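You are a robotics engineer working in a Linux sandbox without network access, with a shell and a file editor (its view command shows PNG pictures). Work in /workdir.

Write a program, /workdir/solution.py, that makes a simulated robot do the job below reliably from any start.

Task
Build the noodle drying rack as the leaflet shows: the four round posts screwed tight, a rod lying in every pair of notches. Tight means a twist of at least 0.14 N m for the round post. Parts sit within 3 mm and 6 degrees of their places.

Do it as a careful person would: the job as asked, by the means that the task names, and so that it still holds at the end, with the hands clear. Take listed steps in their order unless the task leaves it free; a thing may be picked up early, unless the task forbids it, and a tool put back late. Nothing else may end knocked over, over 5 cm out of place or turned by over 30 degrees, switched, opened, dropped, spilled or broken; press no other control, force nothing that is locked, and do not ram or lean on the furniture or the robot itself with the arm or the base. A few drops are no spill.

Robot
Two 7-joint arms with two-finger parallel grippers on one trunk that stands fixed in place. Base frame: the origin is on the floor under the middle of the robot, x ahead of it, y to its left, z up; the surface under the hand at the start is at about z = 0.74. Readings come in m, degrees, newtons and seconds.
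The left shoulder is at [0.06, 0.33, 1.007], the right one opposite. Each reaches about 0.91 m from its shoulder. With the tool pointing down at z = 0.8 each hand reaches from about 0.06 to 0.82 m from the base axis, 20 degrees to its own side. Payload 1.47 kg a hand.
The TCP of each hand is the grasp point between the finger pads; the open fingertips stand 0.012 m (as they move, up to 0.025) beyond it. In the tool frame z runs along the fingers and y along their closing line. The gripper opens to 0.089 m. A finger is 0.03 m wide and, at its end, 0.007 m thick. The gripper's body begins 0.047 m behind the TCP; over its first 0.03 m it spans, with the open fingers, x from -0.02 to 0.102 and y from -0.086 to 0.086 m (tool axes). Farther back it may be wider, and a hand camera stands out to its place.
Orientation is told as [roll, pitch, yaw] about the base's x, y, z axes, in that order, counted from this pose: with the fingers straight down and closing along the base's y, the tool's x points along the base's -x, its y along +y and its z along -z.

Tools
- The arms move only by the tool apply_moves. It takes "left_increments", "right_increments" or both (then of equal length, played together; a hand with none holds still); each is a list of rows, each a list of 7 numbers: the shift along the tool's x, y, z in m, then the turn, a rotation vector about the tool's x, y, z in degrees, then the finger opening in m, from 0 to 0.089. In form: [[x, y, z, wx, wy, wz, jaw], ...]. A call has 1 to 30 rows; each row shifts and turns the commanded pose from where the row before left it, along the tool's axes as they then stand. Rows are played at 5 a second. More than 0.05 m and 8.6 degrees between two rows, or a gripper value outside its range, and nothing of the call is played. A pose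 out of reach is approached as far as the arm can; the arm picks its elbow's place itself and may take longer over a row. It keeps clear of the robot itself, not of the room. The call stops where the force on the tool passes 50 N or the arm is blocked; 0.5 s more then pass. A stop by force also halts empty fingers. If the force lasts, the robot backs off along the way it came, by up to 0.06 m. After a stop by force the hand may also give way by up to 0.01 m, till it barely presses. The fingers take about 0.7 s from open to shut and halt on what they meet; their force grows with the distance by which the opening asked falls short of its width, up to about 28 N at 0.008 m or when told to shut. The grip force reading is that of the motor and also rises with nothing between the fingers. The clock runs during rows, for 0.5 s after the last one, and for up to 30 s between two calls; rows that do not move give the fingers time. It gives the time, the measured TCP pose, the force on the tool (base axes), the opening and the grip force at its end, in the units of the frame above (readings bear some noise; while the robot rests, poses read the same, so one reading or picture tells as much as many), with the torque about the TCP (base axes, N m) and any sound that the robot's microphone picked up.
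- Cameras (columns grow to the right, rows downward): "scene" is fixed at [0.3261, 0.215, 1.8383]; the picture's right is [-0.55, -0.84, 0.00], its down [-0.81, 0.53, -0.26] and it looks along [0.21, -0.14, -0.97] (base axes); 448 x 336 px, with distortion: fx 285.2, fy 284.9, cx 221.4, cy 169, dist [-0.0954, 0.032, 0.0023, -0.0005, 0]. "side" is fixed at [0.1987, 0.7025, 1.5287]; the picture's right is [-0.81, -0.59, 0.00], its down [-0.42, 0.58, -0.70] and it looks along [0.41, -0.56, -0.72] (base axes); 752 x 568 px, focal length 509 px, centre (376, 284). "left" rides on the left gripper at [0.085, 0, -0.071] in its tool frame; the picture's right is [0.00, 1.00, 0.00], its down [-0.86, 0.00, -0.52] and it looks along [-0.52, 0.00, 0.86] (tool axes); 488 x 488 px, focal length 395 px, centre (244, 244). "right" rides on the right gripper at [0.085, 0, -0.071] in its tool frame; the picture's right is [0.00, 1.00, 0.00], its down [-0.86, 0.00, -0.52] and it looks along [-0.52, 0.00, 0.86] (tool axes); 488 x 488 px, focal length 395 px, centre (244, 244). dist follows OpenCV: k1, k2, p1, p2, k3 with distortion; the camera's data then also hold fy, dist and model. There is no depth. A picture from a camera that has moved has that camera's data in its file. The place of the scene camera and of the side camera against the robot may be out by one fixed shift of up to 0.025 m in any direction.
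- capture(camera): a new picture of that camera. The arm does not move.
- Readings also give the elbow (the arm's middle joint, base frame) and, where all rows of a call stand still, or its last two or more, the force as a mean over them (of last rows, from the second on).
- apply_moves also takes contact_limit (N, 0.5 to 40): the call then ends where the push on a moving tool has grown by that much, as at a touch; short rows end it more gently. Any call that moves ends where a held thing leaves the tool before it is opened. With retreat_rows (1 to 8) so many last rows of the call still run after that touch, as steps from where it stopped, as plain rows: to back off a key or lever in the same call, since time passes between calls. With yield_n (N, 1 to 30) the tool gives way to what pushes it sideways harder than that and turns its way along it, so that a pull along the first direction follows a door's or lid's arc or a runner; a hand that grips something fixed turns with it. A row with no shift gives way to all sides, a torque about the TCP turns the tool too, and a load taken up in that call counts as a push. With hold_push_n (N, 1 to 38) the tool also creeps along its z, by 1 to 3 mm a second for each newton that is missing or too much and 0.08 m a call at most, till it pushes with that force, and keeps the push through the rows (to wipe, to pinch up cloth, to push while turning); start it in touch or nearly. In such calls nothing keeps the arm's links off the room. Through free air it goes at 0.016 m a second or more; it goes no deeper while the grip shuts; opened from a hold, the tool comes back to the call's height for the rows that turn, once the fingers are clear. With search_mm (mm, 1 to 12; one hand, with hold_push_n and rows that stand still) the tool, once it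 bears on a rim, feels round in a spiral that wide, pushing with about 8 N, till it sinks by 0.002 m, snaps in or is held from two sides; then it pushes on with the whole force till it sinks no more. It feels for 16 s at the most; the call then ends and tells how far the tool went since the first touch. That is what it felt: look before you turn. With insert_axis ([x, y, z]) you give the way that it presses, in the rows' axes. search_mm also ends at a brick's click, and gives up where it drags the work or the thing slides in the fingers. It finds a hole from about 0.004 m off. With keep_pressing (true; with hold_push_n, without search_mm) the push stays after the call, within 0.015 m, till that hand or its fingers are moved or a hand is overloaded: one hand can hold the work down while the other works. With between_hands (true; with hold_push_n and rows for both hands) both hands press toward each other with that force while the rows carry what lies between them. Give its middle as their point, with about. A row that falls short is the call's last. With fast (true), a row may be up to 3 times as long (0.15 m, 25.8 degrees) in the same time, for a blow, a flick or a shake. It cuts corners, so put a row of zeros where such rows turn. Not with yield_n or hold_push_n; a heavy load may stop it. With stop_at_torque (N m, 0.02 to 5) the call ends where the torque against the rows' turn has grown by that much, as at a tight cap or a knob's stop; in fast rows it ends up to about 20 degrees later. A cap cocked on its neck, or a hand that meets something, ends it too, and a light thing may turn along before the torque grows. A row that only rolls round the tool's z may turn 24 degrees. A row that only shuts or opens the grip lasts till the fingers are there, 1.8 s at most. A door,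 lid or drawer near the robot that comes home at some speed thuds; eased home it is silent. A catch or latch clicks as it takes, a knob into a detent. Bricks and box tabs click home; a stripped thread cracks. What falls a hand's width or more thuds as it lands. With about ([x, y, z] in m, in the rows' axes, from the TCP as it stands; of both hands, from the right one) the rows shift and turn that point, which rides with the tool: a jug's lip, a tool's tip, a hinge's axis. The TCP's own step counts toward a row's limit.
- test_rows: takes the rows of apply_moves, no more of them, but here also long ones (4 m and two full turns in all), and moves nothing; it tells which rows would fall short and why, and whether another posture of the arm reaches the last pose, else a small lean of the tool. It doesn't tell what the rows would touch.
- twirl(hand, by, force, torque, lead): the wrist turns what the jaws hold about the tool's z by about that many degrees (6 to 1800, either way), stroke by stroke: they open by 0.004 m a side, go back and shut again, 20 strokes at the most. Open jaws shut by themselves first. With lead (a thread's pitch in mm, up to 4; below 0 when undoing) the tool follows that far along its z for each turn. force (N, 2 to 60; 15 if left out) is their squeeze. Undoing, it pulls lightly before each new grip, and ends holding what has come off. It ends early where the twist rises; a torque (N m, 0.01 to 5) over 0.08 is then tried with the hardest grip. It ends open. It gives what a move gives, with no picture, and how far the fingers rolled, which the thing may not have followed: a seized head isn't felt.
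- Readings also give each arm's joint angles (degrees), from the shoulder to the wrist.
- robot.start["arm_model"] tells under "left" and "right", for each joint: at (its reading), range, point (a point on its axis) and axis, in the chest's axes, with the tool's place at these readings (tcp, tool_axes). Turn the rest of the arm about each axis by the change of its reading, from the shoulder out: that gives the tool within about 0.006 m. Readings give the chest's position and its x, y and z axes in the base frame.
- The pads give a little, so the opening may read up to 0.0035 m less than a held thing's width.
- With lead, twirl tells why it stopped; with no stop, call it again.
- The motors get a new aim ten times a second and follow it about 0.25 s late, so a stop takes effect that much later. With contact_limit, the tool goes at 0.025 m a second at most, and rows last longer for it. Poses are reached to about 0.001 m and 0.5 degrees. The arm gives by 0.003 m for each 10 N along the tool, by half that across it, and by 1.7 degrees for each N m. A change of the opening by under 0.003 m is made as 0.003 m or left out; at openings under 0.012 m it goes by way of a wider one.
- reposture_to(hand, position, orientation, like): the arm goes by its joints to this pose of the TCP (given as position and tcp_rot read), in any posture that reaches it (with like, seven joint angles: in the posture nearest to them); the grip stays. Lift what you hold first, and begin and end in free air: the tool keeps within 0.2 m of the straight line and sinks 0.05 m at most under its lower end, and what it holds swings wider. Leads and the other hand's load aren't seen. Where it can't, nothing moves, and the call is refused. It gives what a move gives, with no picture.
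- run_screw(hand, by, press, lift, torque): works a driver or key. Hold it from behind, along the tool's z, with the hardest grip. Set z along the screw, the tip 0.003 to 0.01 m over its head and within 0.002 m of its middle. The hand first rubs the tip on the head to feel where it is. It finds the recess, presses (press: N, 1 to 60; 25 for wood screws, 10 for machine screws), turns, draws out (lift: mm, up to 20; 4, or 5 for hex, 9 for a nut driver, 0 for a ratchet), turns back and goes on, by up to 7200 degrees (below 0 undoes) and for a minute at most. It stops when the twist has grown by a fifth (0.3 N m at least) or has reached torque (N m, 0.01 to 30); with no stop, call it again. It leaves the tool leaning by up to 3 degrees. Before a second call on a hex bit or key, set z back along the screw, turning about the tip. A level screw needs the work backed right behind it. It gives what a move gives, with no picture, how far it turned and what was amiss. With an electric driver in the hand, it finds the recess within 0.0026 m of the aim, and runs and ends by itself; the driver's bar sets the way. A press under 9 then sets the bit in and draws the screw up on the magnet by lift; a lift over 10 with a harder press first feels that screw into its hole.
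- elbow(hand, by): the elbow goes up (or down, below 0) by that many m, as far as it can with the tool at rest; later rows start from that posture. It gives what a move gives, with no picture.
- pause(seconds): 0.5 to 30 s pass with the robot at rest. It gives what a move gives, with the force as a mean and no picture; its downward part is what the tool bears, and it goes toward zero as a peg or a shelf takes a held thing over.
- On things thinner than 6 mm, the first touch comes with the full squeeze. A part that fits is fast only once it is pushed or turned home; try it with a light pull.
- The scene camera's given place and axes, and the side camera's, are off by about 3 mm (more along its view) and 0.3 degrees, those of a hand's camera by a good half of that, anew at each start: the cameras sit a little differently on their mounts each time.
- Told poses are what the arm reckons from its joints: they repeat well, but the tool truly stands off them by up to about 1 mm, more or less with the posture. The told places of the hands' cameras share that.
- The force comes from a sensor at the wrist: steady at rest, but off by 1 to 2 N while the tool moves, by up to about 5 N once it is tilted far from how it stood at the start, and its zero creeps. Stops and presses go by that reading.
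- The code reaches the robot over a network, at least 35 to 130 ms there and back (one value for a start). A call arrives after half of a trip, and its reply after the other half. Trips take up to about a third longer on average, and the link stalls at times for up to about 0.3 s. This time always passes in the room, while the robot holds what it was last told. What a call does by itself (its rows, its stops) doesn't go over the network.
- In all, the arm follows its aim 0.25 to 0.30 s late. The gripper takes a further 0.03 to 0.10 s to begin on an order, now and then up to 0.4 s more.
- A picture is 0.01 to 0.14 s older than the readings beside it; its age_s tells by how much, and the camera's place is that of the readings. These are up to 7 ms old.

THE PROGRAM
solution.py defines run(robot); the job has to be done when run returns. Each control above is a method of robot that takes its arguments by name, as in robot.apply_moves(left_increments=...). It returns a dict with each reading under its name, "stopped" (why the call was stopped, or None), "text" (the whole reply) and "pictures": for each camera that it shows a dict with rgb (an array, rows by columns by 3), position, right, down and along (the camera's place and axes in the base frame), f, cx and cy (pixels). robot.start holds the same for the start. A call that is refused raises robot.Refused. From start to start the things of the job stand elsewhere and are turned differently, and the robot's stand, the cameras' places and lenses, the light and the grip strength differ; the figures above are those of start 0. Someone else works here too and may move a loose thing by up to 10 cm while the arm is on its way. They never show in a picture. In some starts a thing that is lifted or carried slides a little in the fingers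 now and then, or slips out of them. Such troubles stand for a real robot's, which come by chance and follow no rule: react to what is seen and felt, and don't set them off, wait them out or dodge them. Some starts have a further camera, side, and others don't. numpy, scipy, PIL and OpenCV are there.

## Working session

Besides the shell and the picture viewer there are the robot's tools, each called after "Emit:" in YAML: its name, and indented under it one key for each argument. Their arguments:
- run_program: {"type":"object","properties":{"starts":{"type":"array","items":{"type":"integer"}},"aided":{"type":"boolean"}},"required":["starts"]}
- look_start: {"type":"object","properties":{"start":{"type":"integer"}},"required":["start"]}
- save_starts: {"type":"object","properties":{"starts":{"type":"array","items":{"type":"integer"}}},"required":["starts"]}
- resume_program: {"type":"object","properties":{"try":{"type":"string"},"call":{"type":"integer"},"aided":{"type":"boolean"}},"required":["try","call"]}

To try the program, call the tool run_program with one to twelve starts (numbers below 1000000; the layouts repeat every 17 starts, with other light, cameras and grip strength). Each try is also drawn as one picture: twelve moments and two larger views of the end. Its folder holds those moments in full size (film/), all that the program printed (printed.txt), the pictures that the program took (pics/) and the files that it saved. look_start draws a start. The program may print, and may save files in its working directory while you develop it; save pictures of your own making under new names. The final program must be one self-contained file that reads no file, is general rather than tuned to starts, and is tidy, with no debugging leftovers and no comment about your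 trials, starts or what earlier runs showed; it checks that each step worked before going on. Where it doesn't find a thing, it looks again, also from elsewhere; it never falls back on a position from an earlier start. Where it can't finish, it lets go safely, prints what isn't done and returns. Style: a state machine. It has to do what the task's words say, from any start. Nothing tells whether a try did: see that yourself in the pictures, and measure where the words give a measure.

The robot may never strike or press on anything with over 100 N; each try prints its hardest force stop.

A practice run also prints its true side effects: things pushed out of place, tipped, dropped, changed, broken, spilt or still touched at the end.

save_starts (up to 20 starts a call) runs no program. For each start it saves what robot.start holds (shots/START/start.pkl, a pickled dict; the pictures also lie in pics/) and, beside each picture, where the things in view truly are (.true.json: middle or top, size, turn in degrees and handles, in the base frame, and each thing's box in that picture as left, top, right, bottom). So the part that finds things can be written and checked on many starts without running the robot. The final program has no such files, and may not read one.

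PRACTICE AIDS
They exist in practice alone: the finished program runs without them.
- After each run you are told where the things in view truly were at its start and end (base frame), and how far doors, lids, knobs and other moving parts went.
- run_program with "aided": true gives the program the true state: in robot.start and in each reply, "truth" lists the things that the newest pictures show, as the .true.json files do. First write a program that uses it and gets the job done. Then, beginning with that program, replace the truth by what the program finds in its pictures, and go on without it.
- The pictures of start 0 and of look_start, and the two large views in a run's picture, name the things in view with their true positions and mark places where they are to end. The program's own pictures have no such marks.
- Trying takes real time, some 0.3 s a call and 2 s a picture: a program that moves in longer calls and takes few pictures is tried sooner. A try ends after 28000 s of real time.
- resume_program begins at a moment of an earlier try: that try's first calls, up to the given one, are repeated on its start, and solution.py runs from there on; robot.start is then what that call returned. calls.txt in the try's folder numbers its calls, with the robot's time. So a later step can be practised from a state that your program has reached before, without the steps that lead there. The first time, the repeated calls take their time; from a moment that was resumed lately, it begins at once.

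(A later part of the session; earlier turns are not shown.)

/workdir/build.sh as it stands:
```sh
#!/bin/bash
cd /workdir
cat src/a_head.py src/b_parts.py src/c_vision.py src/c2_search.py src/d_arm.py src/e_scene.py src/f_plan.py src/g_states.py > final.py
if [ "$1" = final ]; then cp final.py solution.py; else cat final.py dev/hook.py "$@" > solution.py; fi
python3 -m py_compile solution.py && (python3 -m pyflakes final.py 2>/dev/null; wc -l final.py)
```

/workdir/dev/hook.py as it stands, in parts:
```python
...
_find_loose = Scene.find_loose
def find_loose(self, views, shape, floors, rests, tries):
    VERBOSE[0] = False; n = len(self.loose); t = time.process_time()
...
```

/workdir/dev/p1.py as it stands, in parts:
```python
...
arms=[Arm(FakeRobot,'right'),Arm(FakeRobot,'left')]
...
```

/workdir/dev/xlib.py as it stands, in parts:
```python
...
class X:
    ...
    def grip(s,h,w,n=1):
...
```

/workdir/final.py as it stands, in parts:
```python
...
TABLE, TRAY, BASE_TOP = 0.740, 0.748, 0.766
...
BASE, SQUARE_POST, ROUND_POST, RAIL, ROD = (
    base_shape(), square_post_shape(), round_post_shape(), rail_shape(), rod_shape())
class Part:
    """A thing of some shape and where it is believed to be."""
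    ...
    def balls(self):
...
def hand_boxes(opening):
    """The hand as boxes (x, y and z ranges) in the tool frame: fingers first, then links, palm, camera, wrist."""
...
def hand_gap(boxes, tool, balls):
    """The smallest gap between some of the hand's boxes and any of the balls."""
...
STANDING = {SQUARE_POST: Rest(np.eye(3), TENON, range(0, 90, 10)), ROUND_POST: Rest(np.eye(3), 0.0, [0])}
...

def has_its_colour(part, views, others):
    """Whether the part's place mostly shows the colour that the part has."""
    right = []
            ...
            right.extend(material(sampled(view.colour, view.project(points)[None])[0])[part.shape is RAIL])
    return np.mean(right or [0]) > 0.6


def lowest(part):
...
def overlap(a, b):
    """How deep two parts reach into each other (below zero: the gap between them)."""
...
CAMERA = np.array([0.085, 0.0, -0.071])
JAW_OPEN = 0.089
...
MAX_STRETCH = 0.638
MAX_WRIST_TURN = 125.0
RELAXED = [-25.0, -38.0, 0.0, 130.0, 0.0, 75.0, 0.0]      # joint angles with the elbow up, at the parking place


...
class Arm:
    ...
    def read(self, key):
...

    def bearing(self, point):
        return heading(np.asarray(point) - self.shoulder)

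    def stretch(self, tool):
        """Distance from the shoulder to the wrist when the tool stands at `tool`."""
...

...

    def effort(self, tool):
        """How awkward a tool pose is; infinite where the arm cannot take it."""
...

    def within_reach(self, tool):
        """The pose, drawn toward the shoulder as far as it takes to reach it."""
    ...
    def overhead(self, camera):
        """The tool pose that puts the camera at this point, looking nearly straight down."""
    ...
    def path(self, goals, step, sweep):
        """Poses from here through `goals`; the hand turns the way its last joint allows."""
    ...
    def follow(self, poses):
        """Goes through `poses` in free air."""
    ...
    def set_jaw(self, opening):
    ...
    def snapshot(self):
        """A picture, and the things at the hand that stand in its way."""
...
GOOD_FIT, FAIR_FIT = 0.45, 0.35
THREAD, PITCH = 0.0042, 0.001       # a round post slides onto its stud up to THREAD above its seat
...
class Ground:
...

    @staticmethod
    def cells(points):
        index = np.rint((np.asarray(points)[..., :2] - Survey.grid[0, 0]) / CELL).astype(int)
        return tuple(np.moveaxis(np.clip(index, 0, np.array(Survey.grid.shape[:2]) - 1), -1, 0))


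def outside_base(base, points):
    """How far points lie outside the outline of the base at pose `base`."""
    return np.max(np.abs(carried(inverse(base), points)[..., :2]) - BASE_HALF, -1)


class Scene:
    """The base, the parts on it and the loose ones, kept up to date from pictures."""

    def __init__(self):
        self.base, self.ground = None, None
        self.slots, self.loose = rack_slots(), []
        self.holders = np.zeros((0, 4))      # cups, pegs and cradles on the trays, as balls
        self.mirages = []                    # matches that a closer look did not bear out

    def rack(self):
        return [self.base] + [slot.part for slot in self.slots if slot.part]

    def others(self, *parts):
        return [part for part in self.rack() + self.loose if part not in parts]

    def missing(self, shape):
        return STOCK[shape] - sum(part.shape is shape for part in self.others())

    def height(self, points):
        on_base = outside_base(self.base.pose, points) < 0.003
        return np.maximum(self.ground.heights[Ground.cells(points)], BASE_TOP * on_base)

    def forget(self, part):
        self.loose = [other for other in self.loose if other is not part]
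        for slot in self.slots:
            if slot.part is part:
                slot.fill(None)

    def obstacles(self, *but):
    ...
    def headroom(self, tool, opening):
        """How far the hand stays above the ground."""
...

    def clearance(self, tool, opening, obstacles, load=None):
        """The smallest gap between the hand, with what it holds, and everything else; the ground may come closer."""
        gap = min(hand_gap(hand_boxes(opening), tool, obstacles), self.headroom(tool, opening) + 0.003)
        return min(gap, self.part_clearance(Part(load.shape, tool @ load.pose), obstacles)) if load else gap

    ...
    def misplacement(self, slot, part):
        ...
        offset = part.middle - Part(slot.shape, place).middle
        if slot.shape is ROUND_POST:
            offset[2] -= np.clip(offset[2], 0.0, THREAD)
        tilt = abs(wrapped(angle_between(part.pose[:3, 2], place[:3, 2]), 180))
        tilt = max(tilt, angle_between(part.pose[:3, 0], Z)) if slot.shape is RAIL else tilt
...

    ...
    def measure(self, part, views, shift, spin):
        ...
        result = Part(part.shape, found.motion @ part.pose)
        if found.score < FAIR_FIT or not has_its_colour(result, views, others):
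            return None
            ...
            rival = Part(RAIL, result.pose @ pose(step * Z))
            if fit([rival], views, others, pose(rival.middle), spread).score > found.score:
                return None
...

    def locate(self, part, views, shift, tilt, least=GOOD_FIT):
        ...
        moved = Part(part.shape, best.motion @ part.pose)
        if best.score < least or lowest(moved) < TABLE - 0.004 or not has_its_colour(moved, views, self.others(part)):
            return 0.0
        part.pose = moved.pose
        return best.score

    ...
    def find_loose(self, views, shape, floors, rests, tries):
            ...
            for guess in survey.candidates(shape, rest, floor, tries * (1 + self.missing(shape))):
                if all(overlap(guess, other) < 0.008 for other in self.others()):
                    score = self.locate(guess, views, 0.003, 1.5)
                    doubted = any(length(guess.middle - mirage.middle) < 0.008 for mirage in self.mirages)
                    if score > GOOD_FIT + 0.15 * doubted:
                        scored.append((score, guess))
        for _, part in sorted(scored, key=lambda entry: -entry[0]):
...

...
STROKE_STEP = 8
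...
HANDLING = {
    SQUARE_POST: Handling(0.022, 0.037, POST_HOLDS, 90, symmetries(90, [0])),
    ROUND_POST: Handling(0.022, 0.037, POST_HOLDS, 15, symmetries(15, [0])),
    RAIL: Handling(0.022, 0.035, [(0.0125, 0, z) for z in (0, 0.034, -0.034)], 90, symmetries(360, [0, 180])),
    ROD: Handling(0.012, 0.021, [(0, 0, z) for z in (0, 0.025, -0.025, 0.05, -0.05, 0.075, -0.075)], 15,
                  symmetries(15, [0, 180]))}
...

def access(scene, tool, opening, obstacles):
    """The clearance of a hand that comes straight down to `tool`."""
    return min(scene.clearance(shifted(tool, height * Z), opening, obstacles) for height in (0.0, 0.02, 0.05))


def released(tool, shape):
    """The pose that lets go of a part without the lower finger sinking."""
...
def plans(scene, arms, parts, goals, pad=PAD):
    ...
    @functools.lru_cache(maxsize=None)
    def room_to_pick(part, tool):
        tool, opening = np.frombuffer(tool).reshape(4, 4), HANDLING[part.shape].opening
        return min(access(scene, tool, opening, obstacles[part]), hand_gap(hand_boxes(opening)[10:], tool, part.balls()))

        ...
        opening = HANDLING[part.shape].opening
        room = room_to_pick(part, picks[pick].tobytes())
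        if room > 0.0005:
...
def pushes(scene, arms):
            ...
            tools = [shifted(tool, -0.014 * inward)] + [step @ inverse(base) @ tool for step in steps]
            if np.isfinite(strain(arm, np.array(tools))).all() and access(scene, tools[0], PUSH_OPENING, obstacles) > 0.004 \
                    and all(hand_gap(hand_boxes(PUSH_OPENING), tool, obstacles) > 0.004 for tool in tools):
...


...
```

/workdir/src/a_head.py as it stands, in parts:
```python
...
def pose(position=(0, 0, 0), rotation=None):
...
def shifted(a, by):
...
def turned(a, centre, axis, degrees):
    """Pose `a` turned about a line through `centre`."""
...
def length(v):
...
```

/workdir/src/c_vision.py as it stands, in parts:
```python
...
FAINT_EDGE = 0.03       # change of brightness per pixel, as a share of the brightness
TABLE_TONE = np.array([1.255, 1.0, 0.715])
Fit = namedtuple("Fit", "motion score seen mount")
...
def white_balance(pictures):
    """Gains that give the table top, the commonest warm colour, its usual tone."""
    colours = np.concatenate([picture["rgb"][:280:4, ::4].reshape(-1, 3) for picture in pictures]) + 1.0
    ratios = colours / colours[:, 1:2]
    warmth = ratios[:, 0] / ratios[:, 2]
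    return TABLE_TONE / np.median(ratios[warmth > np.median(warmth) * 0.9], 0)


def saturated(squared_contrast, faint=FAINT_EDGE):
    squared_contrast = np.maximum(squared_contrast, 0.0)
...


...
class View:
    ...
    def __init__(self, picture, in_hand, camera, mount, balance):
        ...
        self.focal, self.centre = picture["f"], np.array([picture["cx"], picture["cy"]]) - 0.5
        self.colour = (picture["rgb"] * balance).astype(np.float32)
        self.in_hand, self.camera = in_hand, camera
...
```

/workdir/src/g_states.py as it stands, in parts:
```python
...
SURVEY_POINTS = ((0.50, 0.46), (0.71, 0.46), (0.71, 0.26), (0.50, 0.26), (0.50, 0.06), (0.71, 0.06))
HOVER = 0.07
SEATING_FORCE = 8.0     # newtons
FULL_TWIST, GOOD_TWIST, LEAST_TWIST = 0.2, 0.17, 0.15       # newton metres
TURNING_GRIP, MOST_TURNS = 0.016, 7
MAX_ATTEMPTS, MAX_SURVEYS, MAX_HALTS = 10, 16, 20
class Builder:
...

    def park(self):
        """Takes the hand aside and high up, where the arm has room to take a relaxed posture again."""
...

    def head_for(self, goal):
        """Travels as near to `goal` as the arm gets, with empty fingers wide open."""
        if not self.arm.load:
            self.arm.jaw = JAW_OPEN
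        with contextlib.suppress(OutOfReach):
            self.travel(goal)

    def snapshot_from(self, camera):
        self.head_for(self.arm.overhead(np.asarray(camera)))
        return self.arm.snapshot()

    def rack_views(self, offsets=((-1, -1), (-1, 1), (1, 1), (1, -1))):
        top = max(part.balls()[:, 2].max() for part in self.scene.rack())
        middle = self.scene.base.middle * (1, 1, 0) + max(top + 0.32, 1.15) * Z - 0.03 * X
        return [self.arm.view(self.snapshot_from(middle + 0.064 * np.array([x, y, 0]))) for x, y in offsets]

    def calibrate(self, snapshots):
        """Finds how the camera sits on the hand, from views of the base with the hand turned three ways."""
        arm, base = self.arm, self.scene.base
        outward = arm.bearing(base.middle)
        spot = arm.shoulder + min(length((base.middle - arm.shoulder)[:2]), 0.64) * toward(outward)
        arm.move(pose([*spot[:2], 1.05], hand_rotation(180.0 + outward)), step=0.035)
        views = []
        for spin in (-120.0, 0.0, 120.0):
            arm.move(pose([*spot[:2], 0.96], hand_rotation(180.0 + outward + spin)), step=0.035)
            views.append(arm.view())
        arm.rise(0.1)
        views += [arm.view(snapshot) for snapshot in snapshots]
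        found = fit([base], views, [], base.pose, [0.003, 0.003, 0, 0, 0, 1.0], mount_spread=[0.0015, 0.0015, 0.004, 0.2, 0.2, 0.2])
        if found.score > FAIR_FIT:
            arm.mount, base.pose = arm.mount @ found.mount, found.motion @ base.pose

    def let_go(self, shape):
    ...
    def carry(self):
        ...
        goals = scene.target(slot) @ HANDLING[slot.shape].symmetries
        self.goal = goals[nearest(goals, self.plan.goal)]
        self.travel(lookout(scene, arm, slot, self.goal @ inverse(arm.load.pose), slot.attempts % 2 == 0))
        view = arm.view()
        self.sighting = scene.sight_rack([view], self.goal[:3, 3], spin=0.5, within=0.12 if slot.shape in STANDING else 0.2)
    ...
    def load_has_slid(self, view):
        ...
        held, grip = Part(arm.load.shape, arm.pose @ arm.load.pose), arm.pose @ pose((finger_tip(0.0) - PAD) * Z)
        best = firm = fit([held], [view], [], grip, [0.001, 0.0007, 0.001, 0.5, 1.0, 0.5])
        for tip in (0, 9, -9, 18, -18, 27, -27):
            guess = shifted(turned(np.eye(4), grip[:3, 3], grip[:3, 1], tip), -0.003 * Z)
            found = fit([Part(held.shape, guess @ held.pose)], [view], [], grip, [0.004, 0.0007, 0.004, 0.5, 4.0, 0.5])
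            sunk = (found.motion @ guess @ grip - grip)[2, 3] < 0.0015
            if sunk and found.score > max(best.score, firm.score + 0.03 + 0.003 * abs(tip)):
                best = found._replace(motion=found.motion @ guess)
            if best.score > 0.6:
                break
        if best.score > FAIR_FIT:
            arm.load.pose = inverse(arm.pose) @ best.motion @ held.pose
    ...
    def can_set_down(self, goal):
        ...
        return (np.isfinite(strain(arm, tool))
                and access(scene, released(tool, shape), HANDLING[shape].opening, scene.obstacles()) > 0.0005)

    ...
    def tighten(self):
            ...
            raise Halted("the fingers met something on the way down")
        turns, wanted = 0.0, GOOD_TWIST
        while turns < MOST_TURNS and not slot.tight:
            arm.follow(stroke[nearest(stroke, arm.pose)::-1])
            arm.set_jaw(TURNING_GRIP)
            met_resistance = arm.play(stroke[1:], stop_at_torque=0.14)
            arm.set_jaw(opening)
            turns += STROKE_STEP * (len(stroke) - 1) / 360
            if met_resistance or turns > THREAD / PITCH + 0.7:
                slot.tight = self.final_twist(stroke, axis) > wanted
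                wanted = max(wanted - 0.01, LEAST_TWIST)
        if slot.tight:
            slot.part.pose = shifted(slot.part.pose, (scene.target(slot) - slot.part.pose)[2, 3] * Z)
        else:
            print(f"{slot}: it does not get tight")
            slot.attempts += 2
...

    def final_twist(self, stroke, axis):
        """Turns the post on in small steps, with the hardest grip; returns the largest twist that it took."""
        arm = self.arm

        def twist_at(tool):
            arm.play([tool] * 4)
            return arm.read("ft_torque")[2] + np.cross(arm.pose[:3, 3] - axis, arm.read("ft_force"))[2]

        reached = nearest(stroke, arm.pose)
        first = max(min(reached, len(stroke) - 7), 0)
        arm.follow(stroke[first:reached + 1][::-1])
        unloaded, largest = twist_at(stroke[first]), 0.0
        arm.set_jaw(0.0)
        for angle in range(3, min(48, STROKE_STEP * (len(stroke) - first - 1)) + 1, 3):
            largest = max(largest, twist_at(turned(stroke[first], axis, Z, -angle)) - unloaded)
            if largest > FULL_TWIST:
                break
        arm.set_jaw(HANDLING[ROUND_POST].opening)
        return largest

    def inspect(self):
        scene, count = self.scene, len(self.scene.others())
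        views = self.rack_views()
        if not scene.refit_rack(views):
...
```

```bash
cd /workdir && cat > dev/ed.py <<'EOF'
class Ed:
    def __init__(s,name): s.p=f'/workdir/src/{name}.py'; s.s=open(s.p).read()
    def rep(s,a,b,n=1):
        assert s.s.count(a)==n,(a,s.s.count(a)); s.s=s.s.replace(a,b); return s
    def between(s,a,b,new):
        i=s.s.index(a); j=s.s.index(b,i); s.s=s.s[:i]+new+s.s[j:]; return s
    def save(s): open(s.p,'w').write(s.s)
EOF
python3 - <<'EOF'
exec(open('/workdir/dev/ed.py').read())
e=Ed('c_vision')
e.rep('''    colours = np.concatenate([picture["rgb"][:280:4, ::4].reshape(-1, 3) for picture in pictures]) + 1.0
    ratios = colours / colours[:, 1:2]
''','''    colours = np.concatenate([picture["rgb"][:280:4, ::4].reshape(-1, 3) for picture in pictures]) + 1.0
    colours = colours[colours.max(1) < GLARE]
    ratios = colours / colours[:, 1:2]
''')
e.rep('''def saturated(''','''def true_colour(rgb, balance):
    """The balanced picture; where its red has burnt out, that is restored as for wood."""
    colour = (rgb * balance).astype(np.float32)
    red, green, blue = np.moveaxis(colour, -1, 0)
    as_wood = green * np.minimum((green / (blue + 1.0)) ** 0.55, 1.3)
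    colour[..., 0] = np.where(rgb[..., 0] > GLARE, np.maximum(red, as_wood), red)
    return colour


def saturated(''')
e.rep('self.colour = (picture["rgb"] * balance).astype(np.float32)','self.colour = true_colour(picture["rgb"], balance)')
e.rep('''TABLE_TONE =''','''GLARE = 245
TABLE_TONE =''')
e.save()

e=Ed('c2_search')
e.rep('''def has_its_colour(part, views, others):
    """Whether the part's place mostly shows the colour that the part has."""''','''def has_its_colour(part, score, views, others):
    """Whether the part's place shows the part's colour; the better its outline matched, the less of that is asked."""''')
e.rep('return np.mean(right or [0]) > 0.6','return np.mean(right or [0]) > np.interp(score, (0.5, 0.65), (0.6, 0.25))')
e.save()

e=Ed('d_arm')
e.rep('''RELAXED = [-25.0, -38.0, 0.0, 130.0, 0.0, 75.0, 0.0]      # joint angles with the elbow up, at the parking place
''','''WRIST, FOREARM_RADIUS = 0.247, 0.08        # the wrist lies this far behind the tool point
''')
e.between('    def stretch(self, tool):','    def effort(','''    @staticmethod
    def wrist(tool):
        return tool[..., :3, 3] - WRIST * tool[..., :3, 2]

    def stretch(self, tool):
        """Distance from the shoulder to the wrist's joint when the tool stands at `tool`."""
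        reach = self.wrist(tool) - self.shoulder
        ahead = np.sum(reach * tool[..., :3, 2], -1)
        return np.hypot(ahead, length(reach - ahead[..., None] * tool[..., :3, 2]) - 0.076)

    def wrist_turn(self, tool):
        """Roughly how far the last joint is from the middle of its range."""
        return wrapped(yaw_of(tool) - self.bearing(self.wrist(tool)) - 180.0)

    def forearm_gap(self, tool, balls):
        """The smallest gap between the forearm, with the elbow on the low side, and any of the balls."""
        wrist = self.wrist(tool)
        back = self.shoulder + 0.6 * (MAX_STRETCH - self.stretch(tool)) * Z - wrist
        share = np.clip((balls[:, :3] - wrist) @ back / (back @ back), 0.0, 1.0)
        return np.min(length(wrist + share[:, None] * back - balls[:, :3]) - balls[:, 3], initial=1.0) - FOREARM_RADIUS

    def relaxed_joints(self):
        """Roughly the joint angles that give the present pose with the elbow straight up."""
        joints = np.array(self.read("joint angles"))
        joints[::2] = self.side * np.array([-self.bearing(self.wrist(self.pose)), 0.0, 0.0, self.wrist_turn(self.pose)])
        return joints

    @property
    def winding(self):
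        """How far the shoulder's joints have drifted from the relaxed posture."""
        return np.abs(self.relaxed_joints() - self.read("joint angles"))[:3].max()

    def unwind(self):
        with contextlib.suppress(self.robot.Refused):
            self.reading = self.robot.reposture_to(hand=self.name, position=self.read("position"),
                                                   orientation=self.read("tcp_rot"), like=self.relaxed_joints().tolist())
            self.aim = self.pose

''')
e.save()

e=Ed('e_scene')
e.rep('''    def clearance(self, tool, opening, obstacles, load=None):
        """The smallest gap between the hand, with what it holds, and everything else; the ground may come closer."""
        gap = min(hand_gap(hand_boxes(opening), tool, obstacles), self.headroom(tool, opening) + 0.003)
''','''    def clearance(self, arm, tool, opening, obstacles, load=None):
        """The smallest gap between the arm, with what it holds, and everything else; the ground may come closer."""
        gap = min(hand_gap(hand_boxes(opening), tool, obstacles), arm.forearm_gap(tool, obstacles),
                  self.headroom(tool, opening) + 0.003)
''')
e.rep('''        if slot.shape is ROUND_POST:
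            offset[2] -= np.clip(offset[2], 0.0, THREAD)
''','''        if slot.shape in STANDING:      # a post cannot sink below its seat
            offset[2] = max(offset[2] - THREAD * (slot.shape is ROUND_POST), 0.0)
''')
e.rep('not has_its_colour(result, views, others)','not has_its_colour(result, found.score, views, others)')
e.rep('''spread).score > found.score:''','''spread).score > found.score + 0.04:''')
e.rep('''        if best.score < least or lowest(moved) < TABLE - 0.004 or not has_its_colour(moved, views, self.others(part)):
            return 0.0
''','''        if best.score < least or lowest(moved) < TABLE - 0.004:
            return 0.0
        if not has_its_colour(moved, best.score, views, self.others(part)):
            return 0.0
''')
e.rep('''                if all(overlap(guess, other) < 0.008 for other in self.others()):
''','''                contact = max(overlap(guess, other) for other in self.others())
                if contact < 0.008 and (floor <= BASE_TOP or contact > -0.008):
''')
e.rep('''                    if score > GOOD_FIT + 0.15 * doubted:
''','''                    if score > GOOD_FIT + 0.15 * doubted and self.is_borne(guess):
''')
e.rep('''    def find_loose(self''','''    def is_borne(self, part):
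        """Whether the part rests on something: low down, on the base, or on other parts."""
        over_base = outside_base(self.base.pose, part.balls()[:, :3]).min() < 0.0
        return (lowest(part) < (BASE_TOP + 0.006 if over_base else TRAY + 0.016)
                or max(overlap(part, other) for other in self.others(part)) > -0.005)

    def find_loose(self''')
e.save()

e=Ed('f_plan')
e.rep('''def access(scene, tool, opening, obstacles):''','''def access(scene, arm, tool, opening, obstacles):''')
e.rep('scene.clearance(','scene.clearance(arm, ',5)
e.rep('def room_to_pick(part, tool):','def room_to_pick(arm, part, tool):')
e.rep('access(scene, tool, opening, obstacles[part])','access(scene, arm, tool, opening, obstacles[part])')
e.rep('room_to_pick(part, picks','room_to_pick(arm, part, picks')
e.rep('access(scene, released(','access(scene, arm, released(')
e.rep('access(scene, tools[0]','access(scene, arm, tools[0]')
e.save()

e=Ed('g_states')
e.between('    def park(self):','    def rack_views(','''    def head_for(self, goal):
        """Travels as near as the arm gets to `goal`, or to a roomy place above it, and relaxes the arm there."""
        arm, scene = self.arm, self.scene
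        arm.jaw = arm.jaw if arm.load else JAW_OPEN
        while scene.ground and goal[2, 3] < 1.2 and scene.clearance(arm, goal, JAW_OPEN, scene.obstacles(), arm.load) < 0.045:
            goal = arm.within_reach(shifted(goal, 0.02 * Z))
        with contextlib.suppress(OutOfReach):
            self.travel(goal)
            if SLIGHTLY_WOUND < arm.winding < BADLY_WOUND:
                arm.unwind()

    def park(self):
        """Takes the hand aside and high up, where even a badly wound arm has room to relax."""
        arm = self.arm
        rotation = hand_rotation(180.0 + 20.0 * arm.side, (15.0, 0.0))
        for _ in range(2):
            self.head_for(pose(np.array([0.42, 0.5 * arm.side, 1.2]) - rotation @ CAMERA, rotation))
            if arm.winding < BADLY_WOUND or arm.pose[2, 3] < 1.1:
                break
            arm.unwind()

    def use(self, arm):
        if arm is not self.arm or arm.winding > BADLY_WOUND:
            self.park()
        if arm is not self.arm:
            self.arms.reverse()

    def snapshot_from(self, camera):
        self.head_for(self.arm.overhead(np.asarray(camera)))
        return self.arm.snapshot()

''')
e.rep('''HOVER = 0.07
''','''HOVER = 0.07
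SLIGHTLY_WOUND, BADLY_WOUND = 22.0, 65.0
''')
e.rep('access(scene, released(','access(scene, arm, released(')
e.rep('''        self.goal = goals[nearest(goals, self.plan.goal)]
''','''        self.goal = goals[nearest(goals, self.plan.goal)]
        self.use(arm)
''')
e.between('        best = firm = fit([held]','        if best.score > FAIR_FIT:','''        best = firm = fit([held], [view], [], grip, [0.001, 0.0007, 0.001, 0.5, 1.0, 0.5])
        for tip, play, margin in ((0, 1.0, 0.03), (0, 4.0, 0.08), *((tip, 4.0, 0.1) for tip in (9, -9, 18, -18, 27, -27))):
            guess = shifted(turned(np.eye(4), grip[:3, 3], grip[:3, 1], tip), -0.004 * Z)
            found = fit([Part(held.shape, guess @ held.pose)], [view], [], grip, [0.004, 0.0007, 0.004, 0.5, play, 0.5])
            sunk = (found.motion @ guess @ grip - grip)[2, 3] < 0.0005
            if sunk and found.score > max(best.score + 0.01, firm.score + margin):
                best = found._replace(motion=found.motion @ guess)
            if play > 1.0 and best.score > 0.6:
                break
''')
e.between('        turns, wanted = 0.0, GOOD_TWIST','        if slot.tight:\n            slot.part.pose','''        turns, wanted = 0.0, GOOD_TWIST
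        for _ in range(MOST_STROKES):
            arm.follow(stroke[nearest(stroke, arm.pose)::-1])
            arm.set_jaw(TURNING_GRIP)
            stopped = arm.play(stroke[1:], stop_at_torque=0.14)
            gripping = arm.twist(axis)
            arm.set_jaw(opening)
            turns += STROKE_STEP * nearest(stroke, arm.pose) / 360
            if gripping - arm.twist(axis) > 0.06 or turns > THREAD / PITCH + (-0.4 if stopped else 0.8):
                slot.tight = self.final_twist(stroke, axis) > wanted
                wanted = max(wanted - 0.01, LEAST_TWIST)
            if slot.tight or turns > MOST_TURNS:
                break
''')
e.rep('TURNING_GRIP, MOST_TURNS = 0.016, 7','TURNING_GRIP, MOST_TURNS, MOST_STROKES = 0.016, 7, 80')
e.between('    def final_twist(','    def inspect(','''    def final_twist(self, stroke, axis):
        """Turns the post on in small steps, with the hardest grip; returns the largest twist that it took."""
        arm = self.arm
        reached = nearest(stroke, arm.pose)
        first = max(min(reached, len(stroke) - 7), 0)

        def twist_at(angle):
            tool = turned(stroke[first], axis, Z, -angle)
            arm.play(arm.path([tool], 0.01, 7.5) + [tool] * 3)
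            return arm.twist(axis)

        arm.follow(stroke[first:reached + 1][::-1])
        unloaded, twists = twist_at(0), {}
        arm.set_jaw(0.0)
        for angle in range(3, min(48, STROKE_STEP * (len(stroke) - first - 1)) + 1, 3):
            twists[angle] = twist_at(angle)
            if twists[angle] - unloaded > FULL_TWIST:
                break
        arm.set_jaw(HANDLING[ROUND_POST].opening)
        peak = max(twists, key=twists.get)
        return twists[peak] - twist_at(peak)        # the sensor's zero changes with the posture

''')
e.save()

e=Ed('d_arm')
e.rep('''    def bearing(self, point):''','''    def twist(self, centre):
        """The torque on the tool about the vertical through `centre`, as the sensor reads it."""
        return self.read("ft_torque")[2] + np.cross(self.pose[:3, 3] - centre, self.read("ft_force"))[2]

    def bearing(self, point):''')
e.save()
EOF
./build.sh; grep -n "0\.247" src/*.py; sed -n 1,30p dev/p1.py
```

```text
1952 final.py
src/d_arm.py:11:WRIST, FOREARM_RADIUS = 0.247, 0.08        # the wrist lies this far behind the tool point
exec(open('/workdir/dev/vlib.py').read())
SH={s.name:s for s in (BASE,SQUARE_POST,ROUND_POST,RAIL,ROD)}
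class FakeRobot: start={'left_width':0.089,'right_width':0.089}
def scene_of(s):
    b,L,h,g=load('dev/scenes.pkl')[s]; sc=Scene(); sc.base=Part(BASE,b); sc.loose=[Part(SH[n],p) for n,p in L]; sc.holders=h
    sc.ground=Ground.__new__(Ground); sc.ground.__dict__=g; return sc
arms=[Arm(FakeRobot,'right'),Arm(FakeRobot,'left')]
if __name__=='__main__' and sys.argv[0].endswith('p1.py'):
  for s in [int(a) for a in sys.argv[1:]]:
    sc=scene_of(s); t=time.time(); out=''
    for k in range(3):
        pu=next(pushes(sc,arms),None)
        if not pu: break
        out+=' PUSH %s lean %.0f d=%s rot %.0f (%.0f>%.0f)'%(pu.arm.name,length(lean_of(pu.tools[0])),np.round((pu.base-sc.base.pose)[:2,3],3),wrapped(heading(pu.base[:3,0])-heading(sc.base.pose[:3,0])),*awkwardness(sc,arms,np.array([sc.base.pose,pu.base])))
        sc.base.pose=pu.base
    out+=' %.0fs\n   '%(time.time()-t)
    for sl in sc.slots:
        parts=[p for p in sc.loose if p.shape is sl.shape]
        pl=next(plans(sc,arms,parts,sc.target(sl)@HANDLING[sl.shape].symmetries),None)
        if pl is None: out+=' %d:NONE'%sl.step; sl.part=Part(sl.shape,sc.target(sl)); continue
        out+=' %d:%s%.0f/%.0f'%(sl.step,pl.arm.name[0],length(lean_of(pl.part.pose@inverse(pl.grip))),length(lean_of(pl.goal@inverse(pl.grip))))
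        sc.loose.remove(pl.part); pl.part.pose=pl.goal; sl.part=pl.part
        if sl.shape is ROUND_POST: st=strokes(sc,pl.arm,pl.part); out+='[%d@%.0f]'%(len(st)*8-8,length(lean_of(st[0])) if st else -1)
    print(s,'%.0fs'%(time.time()-t),out,flush=True)
```

```bash
cd /workdir; ls; cat build.sh; wc -l src/*.py; nproc
```

```text
__pycache__
build.sh
dev
final.py
mont.py
pics
runs
shots
solution.py
src
start0
summ.py
summ.txt
v
#!/bin/bash
cd /workdir
cat src/a_head.py src/b_parts.py src/c_vision.py src/c2_search.py src/d_arm.py src/e_scene.py src/f_plan.py src/g_states.py > final.py
if [ "$1" = final ]; then cp final.py solution.py; else cat final.py dev/hook.py "$@" > solution.py; fi
python3 -m py_compile solution.py && (python3 -m pyflakes final.py 2>/dev/null; wc -l final.py)
  104 src/a_head.py
  206 src/b_parts.py
  150 src/c2_search.py
  197 src/c_vision.py
  193 src/d_arm.py
  312 src/e_scene.py
  266 src/f_plan.py
  524 src/g_states.py
 1952 total
2
```

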